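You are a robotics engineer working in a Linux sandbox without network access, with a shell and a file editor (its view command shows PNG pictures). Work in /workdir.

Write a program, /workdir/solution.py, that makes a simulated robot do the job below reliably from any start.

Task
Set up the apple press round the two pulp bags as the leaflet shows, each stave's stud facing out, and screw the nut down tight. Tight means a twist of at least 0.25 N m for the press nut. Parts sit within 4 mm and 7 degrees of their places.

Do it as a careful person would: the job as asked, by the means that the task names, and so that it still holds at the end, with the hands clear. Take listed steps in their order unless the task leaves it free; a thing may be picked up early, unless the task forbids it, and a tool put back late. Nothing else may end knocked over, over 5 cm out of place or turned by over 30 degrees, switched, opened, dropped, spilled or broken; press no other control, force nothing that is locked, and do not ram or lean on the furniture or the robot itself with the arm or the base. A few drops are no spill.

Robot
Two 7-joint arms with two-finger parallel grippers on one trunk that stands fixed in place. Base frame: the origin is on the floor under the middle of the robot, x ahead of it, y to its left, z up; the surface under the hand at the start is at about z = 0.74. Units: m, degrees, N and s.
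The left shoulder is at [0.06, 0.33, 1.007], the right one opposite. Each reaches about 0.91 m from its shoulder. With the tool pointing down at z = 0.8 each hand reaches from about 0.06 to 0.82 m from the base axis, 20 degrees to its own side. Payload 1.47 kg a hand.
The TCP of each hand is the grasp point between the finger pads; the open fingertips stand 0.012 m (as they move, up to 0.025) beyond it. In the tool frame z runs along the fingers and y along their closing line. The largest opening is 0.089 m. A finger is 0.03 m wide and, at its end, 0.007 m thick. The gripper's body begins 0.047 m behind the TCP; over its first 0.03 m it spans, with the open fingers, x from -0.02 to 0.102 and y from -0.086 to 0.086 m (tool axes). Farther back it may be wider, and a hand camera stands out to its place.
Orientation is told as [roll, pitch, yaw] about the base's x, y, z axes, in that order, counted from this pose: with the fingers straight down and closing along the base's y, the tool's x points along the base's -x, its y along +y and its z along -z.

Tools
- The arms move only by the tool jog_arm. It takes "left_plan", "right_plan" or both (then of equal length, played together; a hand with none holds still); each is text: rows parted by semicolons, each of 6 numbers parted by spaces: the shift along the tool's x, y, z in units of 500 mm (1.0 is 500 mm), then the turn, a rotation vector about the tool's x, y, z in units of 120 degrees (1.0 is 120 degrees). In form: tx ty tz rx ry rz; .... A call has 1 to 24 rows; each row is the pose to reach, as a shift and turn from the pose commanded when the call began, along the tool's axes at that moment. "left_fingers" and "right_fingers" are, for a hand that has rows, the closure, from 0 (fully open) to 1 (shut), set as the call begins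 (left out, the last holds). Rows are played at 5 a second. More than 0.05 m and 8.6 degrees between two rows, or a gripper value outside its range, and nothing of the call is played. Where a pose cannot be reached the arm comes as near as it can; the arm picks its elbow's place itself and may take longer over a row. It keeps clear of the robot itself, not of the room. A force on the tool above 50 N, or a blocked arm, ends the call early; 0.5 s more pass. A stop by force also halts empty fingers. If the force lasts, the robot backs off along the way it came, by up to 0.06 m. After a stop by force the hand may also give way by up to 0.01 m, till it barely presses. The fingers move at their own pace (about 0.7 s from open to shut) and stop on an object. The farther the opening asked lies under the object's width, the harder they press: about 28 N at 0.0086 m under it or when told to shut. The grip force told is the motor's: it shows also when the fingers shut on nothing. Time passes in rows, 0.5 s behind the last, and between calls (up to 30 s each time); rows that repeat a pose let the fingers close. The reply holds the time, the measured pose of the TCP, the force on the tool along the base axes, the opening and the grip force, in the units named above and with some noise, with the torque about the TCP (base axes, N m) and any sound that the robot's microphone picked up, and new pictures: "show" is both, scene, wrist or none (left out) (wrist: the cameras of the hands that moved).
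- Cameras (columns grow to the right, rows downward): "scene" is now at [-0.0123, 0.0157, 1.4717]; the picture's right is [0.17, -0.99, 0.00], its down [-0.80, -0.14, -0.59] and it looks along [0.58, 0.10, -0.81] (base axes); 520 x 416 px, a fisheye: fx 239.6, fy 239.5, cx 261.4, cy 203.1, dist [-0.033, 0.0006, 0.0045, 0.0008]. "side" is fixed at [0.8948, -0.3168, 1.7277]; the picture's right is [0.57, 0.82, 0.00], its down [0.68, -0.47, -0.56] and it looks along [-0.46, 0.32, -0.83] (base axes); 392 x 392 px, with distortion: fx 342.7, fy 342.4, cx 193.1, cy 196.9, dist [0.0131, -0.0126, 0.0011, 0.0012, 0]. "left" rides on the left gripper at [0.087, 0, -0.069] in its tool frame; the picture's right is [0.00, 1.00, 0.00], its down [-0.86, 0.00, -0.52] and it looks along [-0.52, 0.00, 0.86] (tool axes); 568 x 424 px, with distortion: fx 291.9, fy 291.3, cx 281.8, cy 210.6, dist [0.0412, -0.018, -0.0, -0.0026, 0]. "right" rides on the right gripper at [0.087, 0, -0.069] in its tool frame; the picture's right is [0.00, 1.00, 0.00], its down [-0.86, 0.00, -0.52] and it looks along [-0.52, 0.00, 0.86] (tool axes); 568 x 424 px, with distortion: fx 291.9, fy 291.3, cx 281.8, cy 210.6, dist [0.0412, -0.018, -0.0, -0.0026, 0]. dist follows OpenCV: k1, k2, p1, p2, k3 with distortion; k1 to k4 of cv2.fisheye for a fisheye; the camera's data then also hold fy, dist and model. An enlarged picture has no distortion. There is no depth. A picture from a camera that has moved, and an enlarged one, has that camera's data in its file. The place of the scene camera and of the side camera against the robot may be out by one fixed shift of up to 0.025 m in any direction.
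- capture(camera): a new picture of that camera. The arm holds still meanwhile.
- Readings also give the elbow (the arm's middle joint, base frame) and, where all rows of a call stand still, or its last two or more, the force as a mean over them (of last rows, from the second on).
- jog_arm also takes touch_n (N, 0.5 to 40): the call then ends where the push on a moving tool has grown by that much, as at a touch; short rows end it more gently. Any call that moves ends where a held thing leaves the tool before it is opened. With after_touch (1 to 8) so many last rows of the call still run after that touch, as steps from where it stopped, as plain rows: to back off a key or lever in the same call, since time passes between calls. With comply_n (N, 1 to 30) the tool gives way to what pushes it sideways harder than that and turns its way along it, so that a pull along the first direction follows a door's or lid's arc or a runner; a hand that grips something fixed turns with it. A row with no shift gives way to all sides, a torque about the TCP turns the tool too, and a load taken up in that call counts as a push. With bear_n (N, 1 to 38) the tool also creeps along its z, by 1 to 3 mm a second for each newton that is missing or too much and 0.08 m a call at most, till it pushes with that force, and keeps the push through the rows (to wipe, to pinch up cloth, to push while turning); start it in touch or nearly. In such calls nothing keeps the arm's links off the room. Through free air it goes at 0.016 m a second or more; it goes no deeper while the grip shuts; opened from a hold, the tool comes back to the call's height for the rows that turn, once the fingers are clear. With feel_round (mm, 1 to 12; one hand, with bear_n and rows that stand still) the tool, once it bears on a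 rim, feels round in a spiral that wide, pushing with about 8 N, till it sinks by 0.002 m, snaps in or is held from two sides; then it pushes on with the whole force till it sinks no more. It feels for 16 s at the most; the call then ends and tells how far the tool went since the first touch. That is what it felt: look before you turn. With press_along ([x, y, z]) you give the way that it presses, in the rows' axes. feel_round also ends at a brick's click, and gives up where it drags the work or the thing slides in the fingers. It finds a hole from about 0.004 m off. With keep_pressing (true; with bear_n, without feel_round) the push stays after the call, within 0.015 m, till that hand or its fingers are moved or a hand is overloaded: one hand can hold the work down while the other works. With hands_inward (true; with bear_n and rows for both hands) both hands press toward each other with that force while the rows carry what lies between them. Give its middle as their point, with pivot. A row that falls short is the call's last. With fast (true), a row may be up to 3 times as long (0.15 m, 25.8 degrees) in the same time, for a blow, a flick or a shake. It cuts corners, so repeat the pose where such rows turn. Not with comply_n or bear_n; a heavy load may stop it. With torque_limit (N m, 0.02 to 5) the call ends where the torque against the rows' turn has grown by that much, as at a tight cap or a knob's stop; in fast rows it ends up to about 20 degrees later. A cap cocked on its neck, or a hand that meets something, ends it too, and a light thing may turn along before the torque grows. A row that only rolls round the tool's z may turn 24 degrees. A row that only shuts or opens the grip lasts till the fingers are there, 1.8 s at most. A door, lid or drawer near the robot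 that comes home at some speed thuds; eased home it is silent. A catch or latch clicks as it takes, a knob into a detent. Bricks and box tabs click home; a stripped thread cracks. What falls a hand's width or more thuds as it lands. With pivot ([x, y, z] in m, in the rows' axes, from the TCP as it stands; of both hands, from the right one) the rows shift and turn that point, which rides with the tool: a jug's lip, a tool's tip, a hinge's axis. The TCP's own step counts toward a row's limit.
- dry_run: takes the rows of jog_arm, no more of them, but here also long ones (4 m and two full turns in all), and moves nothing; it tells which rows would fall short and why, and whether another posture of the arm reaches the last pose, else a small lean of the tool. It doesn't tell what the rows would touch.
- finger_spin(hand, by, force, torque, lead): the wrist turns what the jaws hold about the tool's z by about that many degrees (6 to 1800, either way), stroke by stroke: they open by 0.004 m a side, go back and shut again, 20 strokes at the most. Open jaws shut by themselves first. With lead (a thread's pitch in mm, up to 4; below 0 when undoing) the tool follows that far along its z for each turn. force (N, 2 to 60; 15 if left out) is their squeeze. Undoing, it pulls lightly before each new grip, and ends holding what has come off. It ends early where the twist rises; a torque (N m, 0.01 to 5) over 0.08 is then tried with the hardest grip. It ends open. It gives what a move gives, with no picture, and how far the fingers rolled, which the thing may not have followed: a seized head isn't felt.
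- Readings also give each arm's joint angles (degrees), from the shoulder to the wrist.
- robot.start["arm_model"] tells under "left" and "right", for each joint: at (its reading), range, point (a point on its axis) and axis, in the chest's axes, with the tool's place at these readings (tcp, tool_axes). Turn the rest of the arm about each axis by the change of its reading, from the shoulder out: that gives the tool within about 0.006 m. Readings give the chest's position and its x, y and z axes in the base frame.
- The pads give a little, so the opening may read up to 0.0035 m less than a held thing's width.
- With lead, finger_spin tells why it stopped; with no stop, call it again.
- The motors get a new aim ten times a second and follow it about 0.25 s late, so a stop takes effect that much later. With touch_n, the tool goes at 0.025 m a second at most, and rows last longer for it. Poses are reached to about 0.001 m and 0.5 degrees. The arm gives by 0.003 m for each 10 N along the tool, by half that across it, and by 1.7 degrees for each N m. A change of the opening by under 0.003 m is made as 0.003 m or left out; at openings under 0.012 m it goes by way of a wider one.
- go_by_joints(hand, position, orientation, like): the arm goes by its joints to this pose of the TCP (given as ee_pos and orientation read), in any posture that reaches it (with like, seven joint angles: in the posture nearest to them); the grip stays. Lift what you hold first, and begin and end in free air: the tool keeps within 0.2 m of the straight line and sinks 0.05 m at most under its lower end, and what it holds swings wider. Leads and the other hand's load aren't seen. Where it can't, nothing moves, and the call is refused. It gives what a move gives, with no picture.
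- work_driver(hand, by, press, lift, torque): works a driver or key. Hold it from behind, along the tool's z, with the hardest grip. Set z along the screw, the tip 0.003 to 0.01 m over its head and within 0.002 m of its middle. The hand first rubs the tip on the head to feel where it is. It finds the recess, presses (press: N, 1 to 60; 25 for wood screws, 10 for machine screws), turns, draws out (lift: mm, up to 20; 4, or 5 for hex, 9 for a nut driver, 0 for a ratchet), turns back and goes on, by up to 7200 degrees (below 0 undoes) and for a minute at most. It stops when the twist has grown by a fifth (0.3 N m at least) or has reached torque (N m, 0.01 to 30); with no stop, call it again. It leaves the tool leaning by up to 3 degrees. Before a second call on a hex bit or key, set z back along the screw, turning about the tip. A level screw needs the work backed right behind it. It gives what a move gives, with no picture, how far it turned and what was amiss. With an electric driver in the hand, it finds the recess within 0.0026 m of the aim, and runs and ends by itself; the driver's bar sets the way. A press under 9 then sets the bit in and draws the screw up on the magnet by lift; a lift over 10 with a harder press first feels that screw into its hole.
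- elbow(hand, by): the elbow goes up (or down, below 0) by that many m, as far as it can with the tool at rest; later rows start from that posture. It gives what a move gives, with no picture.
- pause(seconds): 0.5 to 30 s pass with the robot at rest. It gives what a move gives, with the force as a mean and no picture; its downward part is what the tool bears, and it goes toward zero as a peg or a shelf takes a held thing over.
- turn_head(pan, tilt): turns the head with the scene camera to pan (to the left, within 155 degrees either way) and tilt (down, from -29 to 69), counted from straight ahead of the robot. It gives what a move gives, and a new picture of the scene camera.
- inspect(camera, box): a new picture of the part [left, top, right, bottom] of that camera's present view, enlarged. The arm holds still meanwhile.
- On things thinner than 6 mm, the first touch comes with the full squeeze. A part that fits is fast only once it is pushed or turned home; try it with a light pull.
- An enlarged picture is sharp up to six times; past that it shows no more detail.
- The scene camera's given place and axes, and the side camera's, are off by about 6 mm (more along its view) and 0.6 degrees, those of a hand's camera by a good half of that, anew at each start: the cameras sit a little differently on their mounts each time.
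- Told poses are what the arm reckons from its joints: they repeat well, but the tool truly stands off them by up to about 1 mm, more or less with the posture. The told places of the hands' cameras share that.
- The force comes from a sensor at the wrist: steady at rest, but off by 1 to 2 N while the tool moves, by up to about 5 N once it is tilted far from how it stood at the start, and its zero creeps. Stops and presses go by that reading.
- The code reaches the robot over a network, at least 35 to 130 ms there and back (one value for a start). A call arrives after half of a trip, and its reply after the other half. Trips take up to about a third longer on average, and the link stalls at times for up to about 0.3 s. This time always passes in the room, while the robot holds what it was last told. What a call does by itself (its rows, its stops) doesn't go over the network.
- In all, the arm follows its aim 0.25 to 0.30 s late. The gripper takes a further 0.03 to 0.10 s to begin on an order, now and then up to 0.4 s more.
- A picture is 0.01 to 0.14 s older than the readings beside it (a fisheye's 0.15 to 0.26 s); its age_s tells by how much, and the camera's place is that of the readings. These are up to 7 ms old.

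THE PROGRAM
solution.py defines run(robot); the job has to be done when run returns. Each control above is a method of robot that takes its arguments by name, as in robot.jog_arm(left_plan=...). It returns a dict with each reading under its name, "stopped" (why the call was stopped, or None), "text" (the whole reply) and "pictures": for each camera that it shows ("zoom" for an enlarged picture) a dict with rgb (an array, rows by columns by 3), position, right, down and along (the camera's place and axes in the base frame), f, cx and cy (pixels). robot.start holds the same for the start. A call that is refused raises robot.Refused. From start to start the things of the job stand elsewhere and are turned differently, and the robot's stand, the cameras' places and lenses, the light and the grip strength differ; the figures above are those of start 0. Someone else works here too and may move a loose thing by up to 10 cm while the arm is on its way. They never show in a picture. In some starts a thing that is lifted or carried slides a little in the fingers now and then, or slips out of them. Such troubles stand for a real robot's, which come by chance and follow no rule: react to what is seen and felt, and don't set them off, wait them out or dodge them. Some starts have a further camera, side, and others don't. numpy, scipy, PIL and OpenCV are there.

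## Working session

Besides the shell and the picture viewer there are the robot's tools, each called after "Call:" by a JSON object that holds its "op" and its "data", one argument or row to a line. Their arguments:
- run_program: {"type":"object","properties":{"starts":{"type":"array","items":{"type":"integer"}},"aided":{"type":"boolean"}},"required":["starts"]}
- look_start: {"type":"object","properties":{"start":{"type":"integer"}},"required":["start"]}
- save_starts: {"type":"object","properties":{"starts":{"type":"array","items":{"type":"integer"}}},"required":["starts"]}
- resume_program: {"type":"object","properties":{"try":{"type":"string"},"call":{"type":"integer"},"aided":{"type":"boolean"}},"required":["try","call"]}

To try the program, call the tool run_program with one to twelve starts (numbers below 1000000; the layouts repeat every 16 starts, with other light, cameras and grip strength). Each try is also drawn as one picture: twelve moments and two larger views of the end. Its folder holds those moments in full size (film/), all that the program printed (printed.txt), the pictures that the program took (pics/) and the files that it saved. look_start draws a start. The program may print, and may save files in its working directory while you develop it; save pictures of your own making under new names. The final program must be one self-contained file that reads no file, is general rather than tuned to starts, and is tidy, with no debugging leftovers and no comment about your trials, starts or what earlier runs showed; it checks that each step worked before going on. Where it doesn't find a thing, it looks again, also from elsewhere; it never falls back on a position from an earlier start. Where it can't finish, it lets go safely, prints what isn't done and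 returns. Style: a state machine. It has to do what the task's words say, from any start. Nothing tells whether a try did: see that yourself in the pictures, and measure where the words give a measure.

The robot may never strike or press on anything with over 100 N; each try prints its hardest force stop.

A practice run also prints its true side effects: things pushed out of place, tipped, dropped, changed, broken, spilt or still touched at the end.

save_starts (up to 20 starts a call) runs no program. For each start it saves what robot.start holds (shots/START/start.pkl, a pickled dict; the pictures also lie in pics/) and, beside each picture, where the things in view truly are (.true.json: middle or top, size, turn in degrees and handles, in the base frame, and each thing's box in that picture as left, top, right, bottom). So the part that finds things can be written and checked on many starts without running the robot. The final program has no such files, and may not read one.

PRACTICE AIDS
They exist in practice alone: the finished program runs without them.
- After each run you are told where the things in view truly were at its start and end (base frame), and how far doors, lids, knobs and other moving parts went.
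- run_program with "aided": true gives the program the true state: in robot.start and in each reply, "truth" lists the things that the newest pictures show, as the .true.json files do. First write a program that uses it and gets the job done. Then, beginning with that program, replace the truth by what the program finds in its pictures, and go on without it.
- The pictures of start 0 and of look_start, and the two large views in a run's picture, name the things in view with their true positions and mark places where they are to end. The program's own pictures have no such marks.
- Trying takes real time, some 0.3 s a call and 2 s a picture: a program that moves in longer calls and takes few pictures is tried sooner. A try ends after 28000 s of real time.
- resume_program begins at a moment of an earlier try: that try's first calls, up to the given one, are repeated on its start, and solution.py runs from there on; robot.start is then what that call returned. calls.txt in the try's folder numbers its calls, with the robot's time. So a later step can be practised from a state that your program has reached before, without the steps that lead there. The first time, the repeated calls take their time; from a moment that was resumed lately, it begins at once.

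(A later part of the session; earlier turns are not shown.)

```bash
cd /workdir && ls && wc -l src/*.py && cat src/a_geometry.py src/b_models.py
```

```text
dev
exp
pics
runs
shots
solution.py
src
start0
tmp
   214 src/a_geometry.py
   136 src/b_models.py
   228 src/c_views.py
   137 src/d_search.py
   130 src/e_kinds.py
   184 src/f_bench.py
   423 src/g_arms.py
   239 src/h_plans.py
   371 src/i_job.py
     4 src/z_run.py
  2066 total
"""Sets up the apple press: bags, ten staves, hoop, half plates, bridge, washer and nut.

Parts are found by colour in the hand cameras' pictures and measured by fitting the edges of their
models. Lying staves are passed from hand to hand to stand them up. Lengths are in metres, angles
in degrees unless named otherwise, and poses are 4 x 4 matrices in the base frame.
"""
import collections
import contextlib
import enum
import functools
import itertools

import cv2
import numpy as np
from scipy import ndimage
from scipy.spatial import ConvexHull
from scipy.spatial.transform import Rotation
from scipy.stats import qmc

MM = 0.001
X, Y, Z = np.eye(3)
TABLE = 0.74


# ---------------------------------------------------------------- poses

def turn(axis, degrees):
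    """Pose that turns about an axis through the origin."""
    return pose(Rotation.from_rotvec(np.radians(degrees) * np.asarray(axis, float)).as_matrix())


def pose(axes=np.eye(3), origin=(0, 0, 0)):
    T = np.eye(4)
    T[:3, :3], T[:3, 3] = axes, origin
    return T


def shift(*by):
    return pose(origin=np.ravel(by))


def frame(origin, y, z):
    """Pose with the given z axis and a y axis as near to y as can be."""
    z = unit(z)
    x = unit(np.cross(y, z))
    return pose(np.column_stack([x, np.cross(z, x), z]), origin)


def twist(x):
    """Pose from a shift and a rotation vector in radians."""
    return pose(Rotation.from_rotvec(x[3:]).as_matrix(), x[:3])


def untwist(T):
    return np.concatenate([T[:3, 3], Rotation.from_matrix(T[:3, :3]).as_rotvec()])


def inverse(T):
    return pose(T[:3, :3].T, -T[:3, :3].T @ T[:3, 3])


def place(T, points):
    return np.asarray(points) @ T[:3, :3].T + T[:3, 3]


def unit(v):
    v = np.asarray(v, float)
    return v / np.maximum(np.linalg.norm(v, axis=-1, keepdims=True), 1e-12)


def apart(A, B):
    """Distance and angle between two poses."""
    x = untwist(inverse(A) @ B)
    return np.linalg.norm(x[:3]), np.degrees(np.linalg.norm(x[3:]))


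def heading(T):
    return np.degrees(np.arctan2(T[1, 0], T[0, 0]))


def raised(T, by):
    return shift(0, 0, by) @ T


def backed(tool, by):
    return tool @ shift(0, 0, -by)


def on_table(x, y, yaw, height=0.0):
    return shift(x, y, TABLE + height) @ turn(Z, yaw)


# ---------------------------------------------------------------- shapes (given in millimetres)

def rectangle(x0, x1, y0, y1):
    return np.array([(x0, y0), (x1, y0), (x1, y1), (x0, y1)], float)


def circle(radius, corners=32, first=0.0):
    a = np.radians(first + np.arange(corners) * 360 / corners)
    return radius * np.column_stack([np.cos(a), np.sin(a)])


def level(outline, z):
    return np.column_stack([outline, np.full(len(outline), z)])


def prism(outline, z0, z1):
    return np.vstack([level(outline, z0), level(outline, z1)])


def box(x0, x1, y0, y1, z0, z1):
    return prism(rectangle(x0, x1, y0, y1), z0, z1)


def ring(inner, outer, z0, z1, pieces):
    """A ring as convex pieces."""
    a, b = circle(inner, pieces), circle(outer, pieces)
    return [prism(np.array([a[k - 1], b[k - 1], b[k], a[k]]), z0, z1) for k in range(pieces)]


def spaced(a, b, step):
    """Points evenly spread inside a line."""
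    n = max(1, round(np.linalg.norm(b - a) / step))
    return a + (np.arange(n)[:, None] + 0.5) / n * (b - a)


def hull_edges(corners):
    """The edges of a convex solid: both ends, and the normals of the two faces that meet."""
    hull = ConvexHull(corners)
    for i, (triangle, beside) in enumerate(zip(hull.simplices, hull.neighbors)):
        for k, j in enumerate(beside):
            n, m = hull.equations[i, :3], hull.equations[j, :3]
            if i < j and n @ m < 0.9999:
                yield corners[triangle[k - 1]], corners[triangle[k - 2]], n, m


def rim_edges(outline, z, hole=False):
    """The edges round a level top face, or round a hole in it."""
    corners = level(outline, z)
    for a, b in zip(corners, np.roll(corners, -1, 0)):
        yield a, b, Z, unit(np.cross(b - a, Z)) * (-1 if hole else 1)


class Solids:
    """A union of convex solids, held as their faces' planes."""

    def __init__(self, pieces):
        self.pieces = [np.asarray(p) * MM for p in pieces]
        self.corners = np.vstack(self.pieces)
        self.low, self.high = self.corners.min(0), self.corners.max(0)
        self.middle = (self.low + self.high) / 2
        self.radius = np.linalg.norm(self.corners - self.middle, axis=1).max()
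        planes = [np.unique(ConvexHull(p).equations.round(6) + 0.0, axis=0) for p in self.pieces]
        self.planes = np.vstack(planes)
        self.first = np.cumsum([0] + [len(p) for p in planes[:-1]])

    def distance(self, points):
        """How far points lie outside, at the least; below zero inside."""
        d = points @ self.planes[:, :3].T + self.planes[:, 3]
        return np.maximum.reduceat(d, self.first, axis=-1).min(-1)

    def hides(self, eye, points, shrink=0.4 * MM):
        """Which points the solids hide from the eye."""
        at_eye = self.planes[:, :3] @ eye + self.planes[:, 3] + shrink
        rate = (points - eye) @ self.planes[:, :3].T
        t = -at_eye / np.where(abs(rate) < 1e-12, 1e-12, rate)
        enter = np.maximum.reduceat(np.where(rate <= -1e-12, t, 0), self.first, axis=1)
        leave = np.minimum.reduceat(np.where(rate > -1e-12, t, 1), self.first, axis=1)
        return (np.maximum(enter, 0) < np.minimum(leave, 1)).any(1)

    def skin(self):
        """Points on the solids' edges and corners."""
        lines = [spaced(a, b, 5 * MM) for p in self.pieces for a, b, _, _ in hull_edges(p)]
        return np.vstack([self.corners] + lines)

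    def scatter(self, count, beyond=0.0):
        """Points spread evenly through the solids' bounding box."""
        return qmc.Halton(3, scramble=False).random(count) * (self.high - self.low + 2 * beyond) + self.low - beyond

    def core(self):
        """Some points inside the solids."""
        points = self.scatter(5000)
        return points[self.distance(points) < -0.5 * MM][:48]

    def nearest(self, points, within):
        """The least distance of any of the points, where it is under `within`."""
        near = ((points > self.low - within) & (points < self.high + within)).all(1)
        return min(within, self.distance(points[near]).min()) if near.any() else within


class Shape(Solids):
    """A part's solids, with points along the edges that a picture can show."""

    def __init__(self, pieces, edges, step=4.0):
        super().__init__(pieces)
        rows = [(p * MM, unit(b - a), n, m) for a, b, n, m in edges for p in spaced(a, b, step)]
        self.points, self.tangents, self.normals, self.others = map(np.array, zip(*rows))
        self.sharp = (self.normals * self.others).sum(1) < 0.5


def gap(solids, T, others, within):
    """The room between solids at the pose T and other (solids, pose) pairs, up to `within`."""
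    middle, back = place(T, solids.middle), inverse(T)
    for other, U in others:
        if np.linalg.norm(place(U, other.middle) - middle) < solids.radius + other.radius + within:
            across = back @ U
            corners = place(across, other.corners)
            if (corners.max(0) > solids.low - within).all() and (corners.min(0) < solids.high + within).all():
                within = solids.nearest(place(across, other.skin), within)
                within = other.nearest(place(inverse(across), solids.skin), within)
    return within


def turned(points, degrees):
    """Points turned about the z axis."""
    n = points.shape[1]
    return points @ turn(Z, degrees)[:n, :n].T


def segment(flat, depth, half_chord, corners=11):
    """Outline of the piece of a disc that lies beyond x = flat."""
    radius = (half_chord ** 2 + depth ** 2) / (2 * depth)
    a = np.linspace(-1, 1, corners) * np.arcsin(half_chord / radius)
    return radius * np.column_stack([np.cos(a), np.sin(a)]) + [flat + depth - radius, 0]


def rounded(x, y, radius):
    """Outline of a rectangle with round corners."""
    quarter = circle(radius, 12)[:4] + [x - radius, y - radius]
    return np.vstack([quarter, quarter[::-1] * [-1, 1], -quarter, quarter[::-1] * [1, -1]])


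def joined(*lists):
    return [item for items in lists for item in items]


def plain(*pieces, also=(), step=4.0):
    """A shape that shows all the edges of its pieces."""
    return Shape(pieces, joined(*map(hull_edges, pieces), also), step)


# The press stands on the table with its spout towards -x. The other parts have z up as they are
# to sit on it, and the spindle as their z axis; a stave has its stud towards x and z.
SOCKET_ANGLES = 18 + 36 * np.arange(10)
SOCKET_RADIUS, SOCKET_MOUTH, PRESS_FLOOR, SPINDLE_TOP = 62 * MM, 52 * MM, 36 * MM, 208 * MM
STAVE_HALF, STUD = 56 * MM, np.array([8, 0, 26]) * MM


def press_shape():
    corner = 1 / np.cos(np.radians(18))
    edges = joined(
        *[rim_edges(turned(rectangle(56.7, 67.4, -15.3, 15.3), a), 52, hole=True) for a in SOCKET_ANGLES],
        rim_edges(circle(71.2 * corner, 10), 52), rim_edges(circle(53.3 * corner, 10), 52, hole=True),
        rim_edges(circle(102.3, 48), 54), rim_edges(circle(98.1, 48), 54, hole=True),
        list(rim_edges(rectangle(-48, 48, -6, 6), 44))[::2], rim_edges(circle(4.1, 12), 208))
    spindle = np.vstack([prism(circle(7, 12), 30, 203), level(circle(4.1, 12), 208)])
    feet = [prism(circle(12, 6) + spot, 0, 30) for spot in rectangle(-57, 57, -57, 57)]
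    return Shape([spindle, prism(circle(102, 24), 29, 36), box(-127, -100, -15, 15, 30, 47), *feet,
                  *ring(99, 102.3, 36, 54, 24), *ring(53.3 * corner, 71.2 * corner, 36, 52, 10)], edges)


def stave_shape():
    board = np.vstack([box(-5, 5, -15, 15, -53, 53), box(-3.5, 3.5, -13.5, 13.5, -56, 56)])
    stud = prism(circle(3.5, 8), 5, 11)[:, [2, 0, 1]] + [0, 0, 26]
    return Shape([board, stud], hull_edges(board), 3), Solids([board])


def hoop_shape():
    ears = [box(-9, 9, 73, 100, 3, 13), box(-9, 9, -100, -73, 3, 13)]
    edges = joined(rim_edges(circle(73.6, 48), 16), rim_edges(circle(69.8, 48), 16, hole=True),
                   [(a, b, -n, -m) for a, b, n, m in rim_edges(circle(73.6, 48), 0, hole=True)],
                   [(a, b, -n, -m) for a, b, n, m in rim_edges(circle(69.8, 48), 0)], *map(hull_edges, ears))
    return Shape(ring(69.8, 73.6, 0, 16, 24) + ears, edges)


def tray_shape():
    outer, inner = rounded(83, 70, 16), rounded(79, 66, 12)
    wall = [prism(np.array([inner[k - 1], outer[k - 1], outer[k], inner[k]]), 0, 13.5) for k in range(16)]
    return Shape([prism(outer, 0, 4), *wall], rim_edges(rounded(81, 68, 16), 13.5))


def leaflet_shape():
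    """A sheet that leans back on its stand."""
    sheet = np.array([(0, -211, 4), (0, 211, 4), (152, 211, 275), (152, -211, 275)])
    edges = [(a, b, unit([-271, 0, 152]), unit((a + b) / 2 - sheet.mean(0)))
             for a, b in zip(sheet, np.roll(sheet, -1, 0))]
    return Shape([np.vstack([sheet, level(rectangle(0, 190, -211, 211), 0)])], edges, 8)


PRESS, (STAVE, BOARD), HOOP, TRAY = press_shape(), stave_shape(), hoop_shape(), tray_shape()
SPOUT = plain(box(-126, -112, -12, 12, 32, 44))
BAG = plain(np.vstack([prism(segment(11, 37, 46.5), 0, 80), level(segment(11, 39, 49.5), 40)]))
PLATE = plain(prism(segment(9, 45, 53.2), 0, 12), box(19, 41, -34, 34, 12, 42), step=3)
BRIDGE = plain(box(-20, 20, -50, 50, 0, 24), also=rim_edges(circle(8, 16), 24, hole=True), step=3)
WASHER = plain(prism(circle(18, 32), 0, 10), also=rim_edges(circle(7.6, 16), 10, hole=True))
NUT = plain(prism(circle(15, 24), 0, 20.5), box(-5, 5, 13, 29, 5, 25), box(-5, 5, -29, -13, 5, 25),
            also=rim_edges(circle(7.4, 16), 20.5, hole=True), step=3)
RACK = plain(box(-14, 14, -125, 125, 8, 28), box(-24, 24, -125, 125, 0, 8), also=joined(
    *[rim_edges(rectangle(-5.5, 5.5, y - 19, y + 19), 28, hole=True) for y in range(-96, 97, 48)]))
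LEAFLET = leaflet_shape()


# ---------------------------------------------------------------- the gripper, in the tool frame

FULL_OPENING = 88.9 * MM


def fingertip(opening):
    """How far the fingertips stand beyond the TCP; the fingers swing on links."""
    return np.sqrt((55 * MM) ** 2 - (opening / 2 - 9 * MM) ** 2) - 30 * MM


def finger_pieces(millimetres):
    y, tip = millimetres / 2, fingertip(millimetres * MM) / MM
    bend = [np.interp(millimetres, (0, 17, 41, 89), at) for at in ((54, 62, 71, 87), (-39, -41, -46, -66))]
    links = np.array([(y + 14, tip - 40), bend, (50, bend[1] - 20), (12, -50), (y + 2, tip - 39)])
    one = [box(-15, 15, y, y + 6.7, tip - 39, tip), box(-9, 9, y + 6, y + 14, tip - 45, tip - 9),
           prism(links, -9, 9)[:, [2, 0, 1]]]
    return one + [piece * [1, -1, 1] for piece in one]


@functools.cache
def fingers(millimetres):
    return Solids(finger_pieces(millimetres))


@functools.cache
def gripper(millimetres):
    body = np.vstack([box(-20, 24, -52, 52, -60, -47), box(-37, 37, -45, 45, -150, -140)])
    camera = np.vstack([box(75, 110, -13, 13, -100, -65), box(30, 40, -6, 6, -128, -115)])
    return Solids(finger_pieces(millimetres) + [body, camera, box(-55, -25, -17, 17, -120, -80),
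                                                prism(circle(52, 8), -290, -150)])


def whole_mm(length):
    return int(round(length / MM))


def fingertip_shape():
    """The open fingertips' outline as the hand's own camera sees it."""
    ends = [((-15.1, 44.9, -22), (-15.1, 44.9, 7)), ((-11, 44.9, 11), (11, 44.9, 11)),
            ((15.3, 47.4, 10.2), (15.3, 51.1, 10.2)), ((15.3, 52.15, -2), (15.3, 52.15, 7.2))]
    edges = [(*np.multiply(pair, [1, side, 1]), X, Z) for pair in ends for side in (1, -1)]
    return Shape(finger_pieces(89), edges, 2.5)


FINGERTIPS = fingertip_shape()
```

```bash
cd /workdir && cat src/c_views.py src/d_search.py
```

```text
# ---------------------------------------------------------------- pictures and edge fitting

class Camera:
    """A hand camera: where it sits on the tool, and how it shows colours."""

    def __init__(self, picture, tool):
        axes = np.column_stack([picture['right'], picture['down'], picture['along']])
        self.mount = self.told = inverse(tool) @ pose(Rotation.from_matrix(axes).as_matrix(), picture['position'])
        self.f, self.centre = picture['f'], np.array([picture['cx'], picture['cy']])
        self.size = np.array(picture['rgb'].shape[1::-1])
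        self.table_tone = None

    def learn_colours(self, views):
        self.table_tone = table_tone(views)
        colours.cache_clear()

    def aimed(self, eye, target, yaw, above=6):
        """Tool pose that shows the target a little above the picture's middle, turned by yaw."""
        along = unit(np.subtract(target, eye))
        return frame(eye, np.cross(along, turn(Z, yaw)[:3, 1]), along) @ turn(X, -above) @ inverse(self.mount)

    def window(self, tool, target, radius):
        """The part of the picture that holds a ball round the target."""
        x = place(inverse(tool @ self.mount), target)
        half = np.clip(radius / x[2] * self.f / self.size[1], 1 / 12, 1 / 2) * self.size
        middle = np.clip(x[:2] / x[2] * self.f + self.centre, half, self.size - half)
        return np.concatenate([middle - half, middle + half]).round().astype(int).tolist()


class View:
    """One picture without distortion, with the state of the hand that took it."""

    def __init__(self, picture, camera, tool, opening):
        self.camera, self.tool, self.opening = camera, tool, opening
        self.f, self.centre = picture['f'], np.array([picture['cx'], picture['cy']])
        self.rgb = picture['rgb']
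        self.size = np.array(self.rgb.shape[1::-1])
        self.lens = np.array([[self.f, 0, self.centre[0]], [0, self.f, self.centre[1]], [0, 0, 1]])
        if 'dist' in picture:
            given = self.lens.copy()
            given[1, 1] = picture['fy']
            maps = cv2.initUndistortRectifyMap(given, np.asarray(picture['dist']), None, self.lens,
                                               self.size.tolist(), cv2.CV_32FC1)
            self.rgb = cv2.remap(self.rgb, *maps, cv2.INTER_CUBIC, borderMode=cv2.BORDER_REPLICATE)

    def smooth(self):
        return cv2.GaussianBlur(self.rgb.astype(np.float32), (0, 0), 0.6)

    @property
    def pose(self):
        return self.tool @ self.camera.mount

    def project(self, points):
        """Pixels and depths of points in the base frame."""
        q = place(inverse(self.pose), points)
        return q[..., :2] / np.maximum(q[..., 2:], 1e-3) * self.f + self.centre, q[..., 2]

    def frames(self, points, border):
        pixels, depth = self.project(points)
        return (depth > 0.02) & (pixels > border).all(-1) & (pixels < self.size - 1 - border).all(-1)

    def shows(self, points, border=3, blockers=()):
        """Which points are in the picture, and not behind the own fingers or a blocker."""
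        seen, eye = self.frames(points, border), self.pose[:3, 3]
        for solids, T in [(fingers(whole_mm(self.opening)), self.tool), *blockers]:
            rays, to_middle = unit(points - eye), place(T, solids.middle) - eye
            near = seen & (np.linalg.norm(np.cross(rays, to_middle), axis=-1) < solids.radius)
            if near.any():
                seen[near] = ~solids.hides(place(inverse(T), eye), place(inverse(T), points[near]))
        return seen


def sample(image, pixels):
    pixels = pixels.astype(np.float32)
    return cv2.remap(image, pixels[..., 0], pixels[..., 1], cv2.INTER_LINEAR,
                     borderMode=cv2.BORDER_REPLICATE)


def find_edges(view, pixels, along, reach):
    """For each pixel, the offset across `along` to the best edge within reach, and its contrast."""
    step = max(0.5, reach / 10)
    offsets = step * np.arange(-np.ceil(reach / step) - 2, np.ceil(reach / step) + 3)
    across = along[:, ::-1] * [-1, 1]
    line = pixels[:, None] + offsets[:, None] * across[:, None]
    colour = sum(sample(view.smooth, line + s * along[:, None]) for s in (-1.5, 0, 1.5)) / 3
    change = colour[:, 2:] - colour[:, :-2]
    grey = change.mean(2, keepdims=True)
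    slope = np.sqrt(grey[..., 0] ** 2 + 3 * ((change - grey) ** 2).sum(2))
    slope /= colour.mean((1, 2))[:, None] + 25
    before, peak, after = slope[:, :-2], slope[:, 1:-1], slope[:, 2:]
    offsets = offsets[2:-2]
    merit = np.sqrt(peak) * (peak >= before) * (peak > after) * np.exp(-0.8 * (offsets / reach) ** 2)
    i, k = np.arange(len(pixels)), merit.argmax(1)
    bend = np.minimum(before[i, k] - 2 * peak[i, k] + after[i, k], -1e-9)
    offset = offsets[k] + step * np.clip((before[i, k] - after[i, k]) / (2 * bend), -0.5, 0.5)
    return offset, peak[i, k] * (merit[i, k] > 0)


def visible_edges(shape, T, view, blockers):
    """Which of the shape's edge points a view should show."""
    eye = place(inverse(T), view.pose[:3, 3])
    sight = unit(eye - shape.points)
    one, other = (sight * shape.normals).sum(1), (sight * shape.others).sum(1)
    seen = (np.maximum(one, other) > 0.12) & (shape.sharp | (np.minimum(one, other) < 0))
    seen &= abs((sight * shape.tangents).sum(1)) < 0.93
    if seen.any():
        seen[seen] = ~shape.hides(eye, shape.points[seen])
        seen[seen] = view.shows(place(T, shape.points[seen]), 5, blockers)
    return seen


class Match:
    """How the edges in one view lie against a shape's edges, as weighted linear equations.

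    `rows @ x = gaps` asks for the twist x of the shape, in its own frame, that closes the gaps.
    """

    def __init__(self, shape, T, view, reach, seen):
        points, tangents = shape.points[seen], shape.tangents[seen]
        pixels, depth = view.project(place(T, points))
        along = unit(view.project(place(T, points + 0.1 * MM * tangents))[0] - pixels)
        pixel = np.median(depth) / view.f
        reach = max(reach, 1.5 * pixel)
        offset, contrast = find_edges(view, pixels, along, reach / pixel)
        across = along[:, ::-1] * [-1, 1]
        slant = (across * (pixels - view.centre)).sum(1) / view.f
        normal = np.column_stack([across, -slant]) @ (inverse(T) @ view.pose)[:3, :3].T
        self.rows = np.hstack([normal, np.cross(points, normal)])
        self.gaps = offset * depth / view.f
        clear = np.clip((contrast - 0.02) / 0.06, 0, 1)
        self.scale = max(0.5 * pixel, 0.3 * reach)
        self.trust = clear / (1.5 * pixel + 0.4 * MM) ** 2
        self.agreement = clear * np.exp(-0.5 * (self.gaps / (0.6 * pixel + 0.3 * MM)) ** 2)


def solve_matches(matches, maps, spread, towards):
    """Robust least squares for unknowns x with a prior; `maps` give each match's twist from x."""
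    rows = np.vstack([m.rows @ A for m, A in zip(matches, maps)])
    gaps, trust = (np.concatenate([getattr(m, k) for m in matches]) for k in ('gaps', 'trust'))
    scale = np.concatenate([np.full(len(m.gaps), m.scale) for m in matches])
    prior, x = spread ** -2.0, np.zeros(len(spread))
    for widen in (2.0, 1.4, 1.0, 1.0):
        weight = trust / (1 + ((rows @ x - gaps) / (widen * scale)) ** 2) ** 2
        information = rows.T @ (rows * weight[:, None]) + np.diag(prior)
        x = np.linalg.solve(information, rows.T @ (weight * gaps) + prior * towards)
    return x


def spread(x, y, z, about_x, about_y, about_z):
    """How far a pose may be out along and about its own axes (millimetres, degrees)."""
    return np.concatenate([np.array([x, y, z]) * MM, np.radians([about_x, about_y, about_z])]) + 1e-6


class Fit:
    """A shape's pose fitted to the edges in some views.

    `quality` is the share of the edges due to be seen that were found, and `count` their number. `cover`
    is for the share of the shape that has the right colour. Each view may be shifted a little, as the
    arm that carries it stands off.
    """

    def __init__(self, shape, guess, views, allowed, reaches=(4, 2.5, 1.5, 1), blockers=(), play=0.5):
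        self.pose, self.quality, self.count, self.cover = guess, 0.0, 0, 0.0
        slips = np.zeros((len(views), 3))
        for k, reach in enumerate([*reaches, reaches[-1]]):
            if k in (0, len(reaches) - 1):
                seen = [visible_edges(shape, self.pose, view, blockers) for view in views]
            used = [i for i in range(len(views)) if seen[i].sum() > 3]
            if not used:
                return
            matches = [Match(shape, self.pose @ shift(slips[i]), views[i], reach * MM, seen[i]) for i in used]
            maps = np.tile(np.eye(6, 6 + slips.size), (len(used), 1, 1))
            for A, i in zip(maps, used):
                A[:3, 6 + 3 * i:9 + 3 * i] = np.eye(3)
            spreads = np.concatenate([allowed, np.full(slips.size, play * MM)])
            towards = np.concatenate([untwist(inverse(self.pose) @ guess), -slips.ravel()])
            x = solve_matches(matches, maps, spreads, towards)
            self.pose = self.pose @ twist(x[:6])
            slips += x[6:].reshape(-1, 3)
        agreement = np.concatenate([m.agreement for m in matches])
        self.quality, self.count = agreement.sum() / (len(agreement) + 8), len(agreement)

    @property
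    def merit(self):
        return self.quality + self.cover

    def convinces(self, quality):
        return self.quality > quality and self.cover > 0.4


def adjoint(T):
    """Matrix that takes a twist in the frame T to the frame that T is given in."""
    A = np.kron(np.eye(2), T[:3, :3])
    A[:3, 3:] = np.cross(T[:3, 3], T[:3, :3].T).T
    return A


def calibrate(press, views):
    """Fits the cameras' mounts and the press's pose together, by the press and the open fingers."""
    cameras = list(dict.fromkeys(view.camera for view in views))
    first_slip = 6 + 6 * len(cameras)
    spreads = np.concatenate([spread(10, 10, 0.3, 0.02, 0.02, 5),
                              np.tile(spread(4, 4, 4, 0.4, 0.4, 0.4), len(cameras)),
                              np.tile(spread(0.5, 0.5, 0.5, 0.05, 0.05, 0.05), len(views))])
    state, guess = np.zeros(len(spreads)), press
    for camera in cameras:
        camera.mount = camera.told
    for step, reach in enumerate((8, 7, 6, 5, 4, 3, 2.5, 2, 1.5, 1, 1)):
        matches, maps = [], []
        for i, view in enumerate(views):
            mount, slip = 6 + 6 * cameras.index(view.camera), first_slip + 6 * i
            shown = press @ twist(state[slip:slip + 6])
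            for shape, T, moves in ((PRESS, shown, (0, slip)), (FINGERTIPS, view.tool, ())):
                seen = visible_edges(shape, T, view, ()) if moves else view.frames(place(T, shape.points), 5)
                if seen.sum() > 3 and (step > 2 or not moves):
                    matches.append(Match(shape, T, view, reach * MM, seen))
                    maps.append(np.zeros((6, len(state))))
                    maps[-1][:, mount:mount + 6] = -adjoint(inverse(T) @ view.pose)
                    for column in moves:
                        maps[-1][:, column:column + 6] = np.eye(6)
        state += solve_matches(matches, maps, spreads, -state)
        press = guess @ twist(state[:6])
        for k, camera in enumerate(cameras):
            camera.mount = camera.told @ twist(state[6 + 6 * k:12 + 6 * k])
    return press, np.concatenate([m.agreement for m in matches]).mean()


# ---------------------------------------------------------------- finding things by their colours

WOOD, PALE, RED, WHITE, GREY = np.eye(5, dtype=np.float32)
CELL = 4 * MM


def tones(rgb):
    """Redness, yellowness and lightness on a log scale."""
    red, green, blue = np.moveaxis(np.log(np.maximum(rgb, 0) + 6), -1, 0)
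    return np.stack([red - green, green - blue, (red + green + blue) / 3], -1)


def table_tone(views):
    """The commonest colour on the bench as these views show it."""
    spots = np.mgrid[0.3:0.7:0.01, -0.55:0.55:0.01, TABLE:TABLE + 0.5].reshape(3, -1).T
    found = np.vstack([tones(sample(v.smooth, v.project(spots[v.shows(spots)])[0][None])[0]) for v in views])
    tone = np.median(found, 0)
    for within in (0.12, 0.08):
        tone = np.median(found[np.linalg.norm((found - tone)[:, :2], axis=1) < within], 0)
    return tone.astype(np.float32)


def silhouette(view, solids, T, grow):
    mask = np.zeros(view.size[::-1], np.uint8)
    for piece in solids.pieces:
        corners, depth = view.project(place(T, piece))
        if (depth > 0.01).any():
            cv2.fillConvexPoly(mask, cv2.convexHull(corners[depth > 0.01].round().astype(np.int32)), 1)
    return cv2.dilate(mask, np.ones((2 * grow + 1,) * 2)) > 0


@functools.lru_cache(20)
def colours(view):
    """How much each pixel looks like each colour; grey counts in thin lines only."""
    def ramp(x, start, end):
        return np.clip((x - start) / (end - start), 0, 1)
    red, yellow, light = np.moveaxis(tones(view.smooth) - view.camera.table_tone, -1, 0)
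    wood = ramp(yellow, 0.06, 0.16) * ramp(red - 0.45 * yellow, -0.16, -0.09) * ramp(red - yellow, 0.2, 0.05)
    pale = ramp(light, 0.15, 0.45) * ramp(red, 0.0, -0.07) * ramp(yellow, -0.12, -0.04)
    white = ramp(light, 0.1, 0.35) * ramp(yellow, -0.02, -0.09)
    grey = ramp(red + yellow, -0.08, -0.22) * ramp(light, 0.2, 0.0)
    grey = cv2.morphologyEx(grey, cv2.MORPH_TOPHAT, np.ones((int(view.f / 12),) * 2))
    return np.dstack([wood, pale, ramp(red - yellow, 0.15, 0.4), white, grey])


def unexplained(view, colour, known):
    """A colour's share in each pixel and that pixel's weight, leaving out the fingers and known parts."""
    maps, weight = colours(view), 1 - silhouette(view, fingers(whole_mm(view.opening)), view.tool, 4).astype(np.float32)
    for part in known:
        mask = silhouette(view, *part.body, 1)
        weight[mask] *= np.clip(1 - maps[mask] @ (part.kind.colour > 0), 0, 1)
    return np.dstack([maps @ colour * weight, weight])


def coverage(shape, T, colour, views, blockers):
    """The share of a shape that has its colour, just inside its edges."""
    points = place(T, shape.points - 2 * MM * unit(shape.normals + shape.others))
    pixels = [view.project(points[view.shows(points, 3, blockers)])[0].round().astype(int) for view in views]
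    found = np.concatenate([colours(view)[at[:, 1], at[:, 0]] @ colour for view, at in zip(views, pixels)])
    return found.sum() / (len(found) + 1)


class Rest:
    """A way for a shape to lie over the origin, and the turns to try it in.

    The part of the shape that tells it best lies higher than `above` and at an x under `before`.
    """

    def __init__(self, shape, span, step, tipped=np.eye(4), height=0.0, above=0.0, before=1.0):
        middle, lowest = place(tipped, shape.middle), place(tipped, shape.corners)[:, 2].min()
        self.shape, self.pose = shape, shift(-middle[0], -middle[1], height - lowest) @ tipped
        self.yaws, self.above, self.before = np.arange(0, span, step) - span // 2, above, before

    def probes(self):
        """Some points inside the shape, and some a little outside that it seldom covers from above."""
        points = self.shape.scatter(20000, 8 * MM)
        points = points[(place(self.pose, points)[:, 2] > self.above) & (points[:, 0] < self.before)]
        distance = self.shape.distance(points)
        inside, outside = points[distance < -0.5 * MM], points[(distance > 3 * MM) & (distance < 8 * MM)][:600]
        eyes = place(inverse(self.pose), level(circle(0.25, 8, 22), 0.45))
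        covered = np.mean([self.shape.hides(eye, 2 * outside - eye) for eye in eyes], 0)
        return place(self.pose, inside[:48]), place(self.pose, outside[covered < 0.55][:64])


class Space:
    """A grid over a part of the bench that tells in what share of the views each cell has a colour."""

    def __init__(self, views, low, high, colour, known):
        self.low = np.array([*low, TABLE])
        self.size = np.ceil(np.subtract(high, low) / CELL).astype(int)
        self.maps = [(view, unexplained(view, colour, known)) for view in views]
        self.layers = {}

    def layer(self, k):
        if k not in self.layers:
            grid = np.array([[0, CELL, self.low[0]], [CELL, 0, self.low[1]], [0, 0, TABLE + k * CELL], [0, 0, 1]])
            total = sum(cv2.warpPerspective(maps, view.lens @ inverse(view.pose)[:3] @ grid, self.size[::-1].tolist(),
                                            flags=cv2.INTER_LINEAR | cv2.WARP_INVERSE_MAP) for view, maps in self.maps)
            self.layers[k] = total[..., 0] / (total[..., 1] + 0.5)
        return self.layers[k]

    def likeness(self, inside, outside):
        """For each place on the bench, how full of the colour the inside probes are and how free the others."""
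        edge = int(abs(np.vstack([inside, outside])).max() / CELL) + 2
        shares = np.zeros((2, *self.size + 2 * edge), np.float32)
        for share, points in zip(shares, (inside, outside)):
            for i, j, k in np.round(points / CELL).astype(int):
                share[edge - i:, edge - j:][:self.size[0], :self.size[1]] += self.layer(k)
            share /= len(points)
        return (shares[0] ** 2 * (1 - shares[1]))[edge:-edge, edge:-edge]

    def guesses(self, rests):
        """The likeliest places for a shape in turn, each as a list of poses with the best first."""
        stances = [turn(Z, yaw) @ rest.pose for rest in rests for yaw in rest.yaws]
        maps = np.array([self.likeness(*(turned(points, yaw) for points in rest.probes))
                         for rest in rests for yaw in rest.yaws])
        best = maps.max(0)
        peaks = np.argwhere((best == ndimage.maximum_filter(best, 5)) & (best > 0.05))
        for peak in sorted(peaks, key=lambda peak: -best[tuple(peak)]):
            corner = np.maximum(peak - 2, 0)
            near = maps[:, corner[0]:peak[0] + 3, corner[1]:peak[1] + 3]
            poses = []
            for k in np.argsort(-near.max((1, 2)))[:12]:
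                cell = corner + np.unravel_index(near[k].argmax(), near[k].shape)
                poses.append(shift(self.low + [*cell * CELL, 0]) @ stances[k])
            yield poses


def best_views(views, point, count):
    """The views that show a point largest and nearest to their middle."""
    def merit(view):
        x = place(inverse(view.pose), point)
        return view.f * x[2] / (x @ x)
    return sorted((view for view in views if view.shows(point[None])[0]), key=merit, reverse=True)[:count]
```

```bash
cd /workdir && cat src/e_kinds.py src/f_bench.py
```

```text
# ---------------------------------------------------------------- the kinds of things

class Grasp:
    """A way to hold a part, from where the fingertips' middle goes (millimetres, in the part's frame).

    The fingers may stop short of that by up to `short`; `cost` tells how much other grasps are preferred.
    """

    def __init__(self, tip, closing, way, width, short, cost):
        self.width, self.short, self.cost = width * MM, short * MM, cost
        self.pose = frame(np.multiply(tip, MM), closing, way) @ shift(0, 0, -fingertip(self.width))


def grasps(tip, closing, way, width, lean=0, short=0, cost=0.0):
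    """A grasp that leans about its closing line, with the hand either way round."""
    way = turn(closing, lean)[:3, :3] @ way
    return [Grasp(tip, side * closing, way, width, short, cost + abs(lean) / 60) for side in (1, -1)]


def stave_grasps():
    """By the faces at the top end, as a stave is set in; the same at the bottom end; and all other ways."""
    setting, reverse = (
        joined(*[grasps((0, side * aside, end * (56 - depth)), X, -end * Z, 10, side * end * lean,
                        cost=abs(lean - 21) / 40)
                 for side in (1, -1) for lean, depth, aside in ((21, 18, 4), (28, 17, 6), (16, 16, 0), (36, 11, 6))])
        for end in (1, -1))
    flat = joined(*[grasps((face * (6.5 - abs(lean) / 5), 0, z), Y, face * X, 30, lean, 6, abs(z + 4) / 25)
                    for face in (1, -1) for z in (-4, 4, -12, 12, -22, 22, -34, 34, -46, 46)
                    for lean in (0, 14, -14, 28, -28)])
    on_edge = joined(*[grasps((0, edge * 8, z), X, edge * Y, 10, lean, 6, 0.3)
                       for edge in (1, -1) for z in (-4, -22, -40) for lean in (0, 25, -25)])
    steep = joined(*[grasps((0, 0, z), Y, face * X, 30, lean, 0, 0.2 + abs(z + 8) / 25)
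                     for face in (1, -1) for z in (-8, -24, -40, 30) for lean in (45, -45, 65, -65)])
    return setting, reverse, flat + on_edge + steep


def bag_grasps():
    return joined(*[grasps((30, side * aside, 56), X, -Z, 38, -side * lean, cost=(aside - 24) / 10)
                    for side in (1, -1) for aside in (24, 26) for lean in (10, 22)])


def hoop_grasps():
    return joined(*[grasps((0, side * 91, 1.5 + abs(lean) / 4), X, -Z, 18, lean, 2)
                    for side in (1, -1) for lean in (0, 15, -15)])


def plate_grasps():
    return joined(*[grasps((x, 0, z), Y, -Z, 68, lean, cost=cost) for x, z, lean, cost in (
        (19, 27, 12, 0), (19, 30, 0, 0.3), (16, 30, 12, 0.4), (17, 31, 24, 0.4), (17, 33, -12, 0.8))])


def bridge_grasps():
    return joined(*[grasps((0, y, 7 + abs(lean) / 5), X, -Z, 40, lean, 6, abs(y) / 30)
                    for y in (0, 20, -20, 36, -36) for lean in (0, 20, -20)])


def washer_grasps():
    return joined(*[grasps((0, 0, 1.3), turn(Z, a)[:3, 0], -Z, 36, short=2) for a in range(0, 180, 20)])


def nut_grasps():
    return grasps((0, 0, 4), X, -Z, 30, short=6) + grasps((0, 0, 6), Y, -Z, 58, short=4, cost=1.0)


def turns(step, span=360):
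    return [turn(Z, a) for a in range(0, span, step)]


class Kind:
    """What all parts of one kind have in common.

    `rests` are the ways they may lie, `sure` is the quality of a fit that leaves no doubt, and
    `lookalikes` are small changes of pose that a fit may have missed. `seats` lists their places on the
    press, each in all its turns. A part is lined up at `entry` from its seat, in its own frame, and then
    goes straight down, held by one of the `setting` grasps. `slack` is the room to leave at each open
    finger, and `stances` are the ways to put a part down.
    """

    def __init__(self, name, shape, count, colour, rests, sure=0.6, lookalikes=(), seats=(), entry=(0, 0, 0),
                 setting=(), other=(), slack=(4.5, 3, 2), stances=(np.eye(4),)):
        self.name, self.shape, self.count, self.colour, self.rests = name, shape, count, colour, rests
        self.sure, self.lookalikes, self.seats, self.entry = sure, lookalikes, seats, np.multiply(entry, MM)
        self.setting, self.grasps, self.slack = setting, [*setting, *other], np.multiply(slack, MM)
        self.stances = stances


def seats_at(height, *groups):
    return [[raised(T, height * MM) for T in group] for group in groups]


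STAVE_RESTS = [Rest(BOARD, 180, 7.5, turn(Y, 90), height * MM) for height in (3, 16)] + [
    Rest(BOARD, 360, 7.5 if slope < 40 else 15, turn(Y, 90 - slope), 2 * MM) for slope in (10, 20, 32, 48, 70)] + [
    Rest(BOARD, 180, 15), Rest(BOARD, 180, 7.5, turn(X, 90))]
STAVE_TWINS = [np.eye(4), turn(X, 180), turn(Y, 180), turn(Z, 180)]
STAVE_TOPS, STAVE_BOTTOMS, STAVE_SIDES = stave_grasps()
HALVES = [turn(Z, 90)], [turn(Z, -90)]

BASES = Kind('press base', PRESS, 1, RED, (), lookalikes=turns(6, 36))
LEAFLETS = Kind('leaflet', LEAFLET, 1, WHITE, [Rest(LEAFLET, 90, 2, before=30 * MM)], 0.4,
                [shift(0, y * MM, 0) for y in (-30, -15, 15, 30)])
RACKS = Kind('rack', RACK, 2, PALE + 0.6 * WOOD, [Rest(RACK, 180, 4, above=20 * MM)],
             lookalikes=[shift(0, y * MM, 0) for y in (-48, -20, -10, 10, 20, 48)]
             + [shift(x * MM, 0, 0) for x in (-16, -8, 8, 16)])
TRAYS = Kind('tray', TRAY, 1, WHITE, [Rest(TRAY, 180, 6, above=6 * MM)], 0.5,
             [turn(Z, 90)] + [shift(*by * MM, 0) for by in circle(10, 6)])
BAGS = Kind('bag', BAG, 2, PALE + 0.8 * WOOD, [Rest(BAG, 360, 8, height=2 * MM, above=68 * MM)], 0.5,
            [shift(x * MM, 0, 0) @ T for x in (-8, 8) for T in turns(360)] + [shift(0.058, 0, 0) @ turn(Z, 180)],
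            seats_at(36, *HALVES), (12, 0, 26), bag_grasps(), slack=(6, 4))
STAVES = Kind('stave', STAVE, 10, WOOD, STAVE_RESTS, 0.62,
              [shift(0, 0, z * MM) for z in (-18, -9, 9, 18)] + [shift(x * MM, 0, 0) for x in (-9, 9)]
              + [turn(Z, a) for a in (-25, 25, 90)],
              seats_at(92, *[[turn(Z, a) @ shift(SOCKET_RADIUS, 0, 0)] for a in SOCKET_ANGLES]), (22, 0, 28),
              STAVE_TOPS, STAVE_BOTTOMS + STAVE_SIDES, stances=[turn(Y, a) for a in range(0, 360, 90)])
HOOPS = Kind('hoop', HOOP, 1, GREY, [Rest(HOOP, 180, 6)], 0.55, turns(10, 180), seats_at(121.5, turns(180)),
             (0, 0, 45), hoop_grasps())
PLATES = Kind('half plate', PLATE, 2, WOOD, [Rest(PLATE, 360, 10)], 0.6, [shift(0.06, 0, 0) @ turn(Z, 180)],
              seats_at(116, *HALVES), (14, 0, 42), plate_grasps())
BRIDGES = Kind('bridge', BRIDGE, 1, PALE + 0.5 * WOOD, [Rest(BRIDGE, 180, 7.5)], 0.6, (),
               seats_at(158, turns(180)), (0, 0, 62), bridge_grasps())
WASHERS = Kind('washer', WASHER, 1, WHITE, [Rest(WASHER, 1, 1)], 0.55, (), seats_at(182, turns(30)),
               (0, 0, 38), washer_grasps())
NUTS = Kind('nut', NUT, 1, RED, [Rest(NUT, 180, 12)], 0.55, turns(30, 180), seats_at(203, turns(30)),
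            (0, 0, 17), nut_grasps())
KINDS = BASES, LEAFLETS, RACKS, BAGS, TRAYS, BRIDGES, HOOPS, WASHERS, NUTS, PLATES, STAVES

# The leaflet's steps: a kind of part, and the seats to fill with it.
STEPS = [(BAGS, (0, 1)), (STAVES, range(5)), (STAVES, range(5, 10)), (HOOPS, (0,)), (PLATES, (0, 1)),
         (BRIDGES, (0,)), (WASHERS, (0,)), (NUTS, (0,))]


# ---------------------------------------------------------------- what is known of the bench

STUD_CONTRAST = 0.12


class Setback(Exception):
    """A step did not work out."""


class Part:
    """A thing on the bench, in a hand or in its seat."""

    def __init__(self, kind, T):
        self.kind, self.shape, self.pose = kind, kind.shape, T
        self.seat, self.stud_seen = None, False

    @property
    def middle(self):
        return place(self.pose, self.shape.middle)

    @property
    def body(self):
        return self.shape, self.pose


def overlaps(shape, T, others):
    """Whether a good bit of the shape would lie inside other things."""
    core = place(T, shape.core)
    return sum((other.distance(place(inverse(U), core)) < 0).sum() for other, U in others) > 0.1 * len(core)


def stud_mark(T, view, blockers):
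    """How much the spot for a stave's stud differs from the face round it; None if it is out of sight."""
    sight = unit(place(inverse(T), view.pose[:3, 3]) - STUD)
    face = np.vstack([[(5, y, z) for y in (-10, 0, 10) for z in (8, 44)], [(5, y, 26) for y in (-12, 12)]]) * MM
    stud = STUD + np.vstack([level(circle(2.5, 8), x)[:, [2, 0, 1]] for x in (-2, 0.5, 3)]) * MM
    if sight[0] < 0.4 or not view.shows(place(T, stud), 3, blockers).all():
        return None
    face = face[view.shows(place(T, face), 3, blockers)]
    if len(face) < 4:
        return None
    round_it, on_it = (tones(sample(view.smooth, view.project(place(T, p))[0][None])[0]) for p in (face, stud))
    return np.linalg.norm((on_it[:, None] - round_it) * [2, 2, 1], axis=2).min(1).mean()


def find_stud(stave, views, blockers):
    """Turns a stave's pose so that its stud is where the views show it, or else where it is likeliest."""
    twins = [stave.pose @ twin for twin in STAVE_TWINS]
    marks = [[mark for view in views if (mark := stud_mark(T, view, blockers)) is not None] for T in twins]
    marks = np.array([np.median(found) if found else np.nan for found in marks])
    strongest, second = np.sort(np.nan_to_num(marks))[:-3:-1]
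    if strongest > max(STUD_CONTRAST, 2 * second):
        stave.pose, stave.stud_seen = twins[np.nanargmax(marks)], True
    elif not stave.stud_seen:
        odds = [4 * T[2, 2] - T[2, 0] - 9 * (mark < STUD_CONTRAST) for T, mark in zip(twins, marks)]
        stave.pose = twins[np.argmax(odds)]


class Bench:
    """The parts found so far."""

    def __init__(self):
        self.parts, self.vacated = [], []

    @property
    def press(self):
        return next(iter(self.of(BASES)), None)

    def of(self, kind):
        return [part for part in self.parts if part.kind is kind]

    def loose(self, kind):
        return [part for part in self.of(kind) if part.seat is None]

    def missing(self, kind):
        return kind.count - len(self.of(kind))

    def bodies(self, *spare):
        return [part.body for part in self.parts if part not in spare]

    def neighbours(self, parts):
        """The loose parts of other kinds that lie near any of these."""
        return [other for other in self.parts if other.seat is None and other.kind.grasps and other not in parts
                and gap(*other.body, [part.body for part in parts], 0.04) < 0.04]

    def move_press(self, T):
        """Takes a new pose for the press, and for all that sits on it."""
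        change = T @ inverse(self.press.pose)
        for part in self.parts:
            if part.seat is not None or part.kind is BASES:
                part.pose = change @ part.pose

    def fit(self, kind, guesses, views, spare=(), blockers=()):
        """The best fit of a resting part from any of the guesses, tried against its lookalikes."""
        views = best_views(views, place(guesses[0], kind.shape.middle), 6) or views
        allowed = spread(8, 6, 6, 6, 10, 12) if kind is STAVES else spread(6, 6, 1, 0.3, 0.3, 8)
        blockers = self.bodies(*spare) + list(blockers)

        def best(poses):
            fits = [Fit(kind.shape, T, views, allowed, (6, 4, 2.5, 1.5), blockers) for T in poses]
            for fit in fits:
                fit.cover = coverage(kind.shape, fit.pose, kind.colour, views, blockers)
            return max(fits, key=lambda fit: fit.merit)
        fit = best(guesses)
        if fit.quality > 0.6 * kind.sure and kind.lookalikes:
            fit = best([fit.pose] + [fit.pose @ change for change in kind.lookalikes])
        return fit

    def search(self, kind, views, low, high, effort):
        """Adds what the views show of the missing parts of a kind. More effort tries more, and asks less."""
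        guesses = Space(views, low, high, kind.colour, self.parts).guesses(kind.rests)
        fits = []
        for poses in itertools.islice(guesses, 2 * self.missing(kind) + 1 + 6 * effort):
            taken = [(kind.shape, fit.pose) for fit in fits if fit.quality > kind.sure + 0.1]
            if not overlaps(kind.shape, poses[0], taken):
                fits.append(self.fit(kind, poses[:3 + 4 * effort], views))
        for fit in sorted(fits, key=lambda fit: -fit.merit):
            good = fit.convinces(kind.sure - 0.04 * effort)
            if good and self.missing(kind) and not overlaps(kind.shape, fit.pose, self.bodies()):
                self.parts.append(Part(kind, fit.pose))
                if kind is STAVES:
                    find_stud(self.parts[-1], views, self.bodies(self.parts[-1]))

    def find_press(self, views):
        """Looks for the press base anew; its sockets leave ten turns open, and its spout tells which."""
        space = Space(views, (0.25, -0.45), (0.85, 0.45), RED, ())
        bowl, round_it = np.vstack([circle(radius, 48) for radius in (50, 80, 95)]), circle(110, 64)
        likeness = space.likeness(level(bowl, 50) * MM, level(round_it, 50) * MM)
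        spot = space.low[:2] + CELL * np.array(np.unravel_index(likeness.argmax(), likeness.shape))
        guesses = [on_table(*spot + by * MM, yaw) for by in (0, *circle(8, 6)) for yaw in (-12, 0, 12)]
        fit = self.fit(BASES, guesses, views, self.parts)
        if fit.convinces(0.45):
            return max((fit.pose @ T for T in turns(36)), key=lambda T: coverage(SPOUT, T, RED, views, ()))
        return None

    def refind_press(self, views):
        fit = self.fit(BASES, [self.press.pose], views, [self.press])
        found = fit.pose if fit.convinces(BASES.sure) else self.find_press(views)
        if found is None:
            raise Setback('the press base is not in sight')
        self.move_press(found)

    def refit_press(self, view):
        """Trims the press's pose to how a near view shows it."""
        fit = Fit(PRESS, self.press.pose, [view], spread(1.5, 1.5, 0.5, 0.01, 0.01, 0.7), (2.5, 1.5, 1, 1),
                  self.bodies(self.press))
        if fit.quality > BASES.sure:
            self.move_press(fit.pose)
        elif fit.count > 60 and fit.quality < 0.3:
            raise Setback('the press base is not where it was')

    def is_seated(self, part, seat, views):
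        """Whether the views show a part near enough to its seat."""
        fit = Fit(part.shape, seat, views, spread(3, 3, 3, 3, 3, 5), (4, 2.5, 1.5, 1), self.bodies(part))
        return (fit.quality > part.kind.sure - 0.1 and apart(fit.pose, seat)[1] < 5.5
                and np.linalg.norm(place(fit.pose, part.shape.middle) - place(seat, part.shape.middle)) < 3.5 * MM)

    def refit(self, part, views):
        """Measures a resting part again; tells whether it is still about where it was."""
        fit = self.fit(part.kind, [part.pose], views, [part])
        if not fit.convinces(part.kind.sure - 0.08):
            return False
        part.pose = fit.pose
        if part.kind is STAVES:
            find_stud(part, views, self.bodies(part))
        return True

    def survey(self, views, low, high):
        """Measures the loose things that the views show again, and searches an area for those that are missing."""
        for part in [part for part in self.parts if part.seat is None and part.kind is not BASES]:
            shown = sum(view.shows(part.middle[None], 40, self.bodies(part))[0] for view in views)
            if shown >= 2 and not self.refit(part, views):
                self.parts.remove(part)
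        for effort in range(3):
            for kind in KINDS:
                if self.missing(kind):
                    self.search(kind, views, low, high, effort)

    def spans(self, spots):
        """Which spots lie among the things that stand on the bench, and so on its top."""
        hull = ConvexHull([part.middle[:2] for part in self.parts] + self.vacated).equations
        return (spots @ hull[:, :2].T + hull[:, 2]).max(-1) < 0
```

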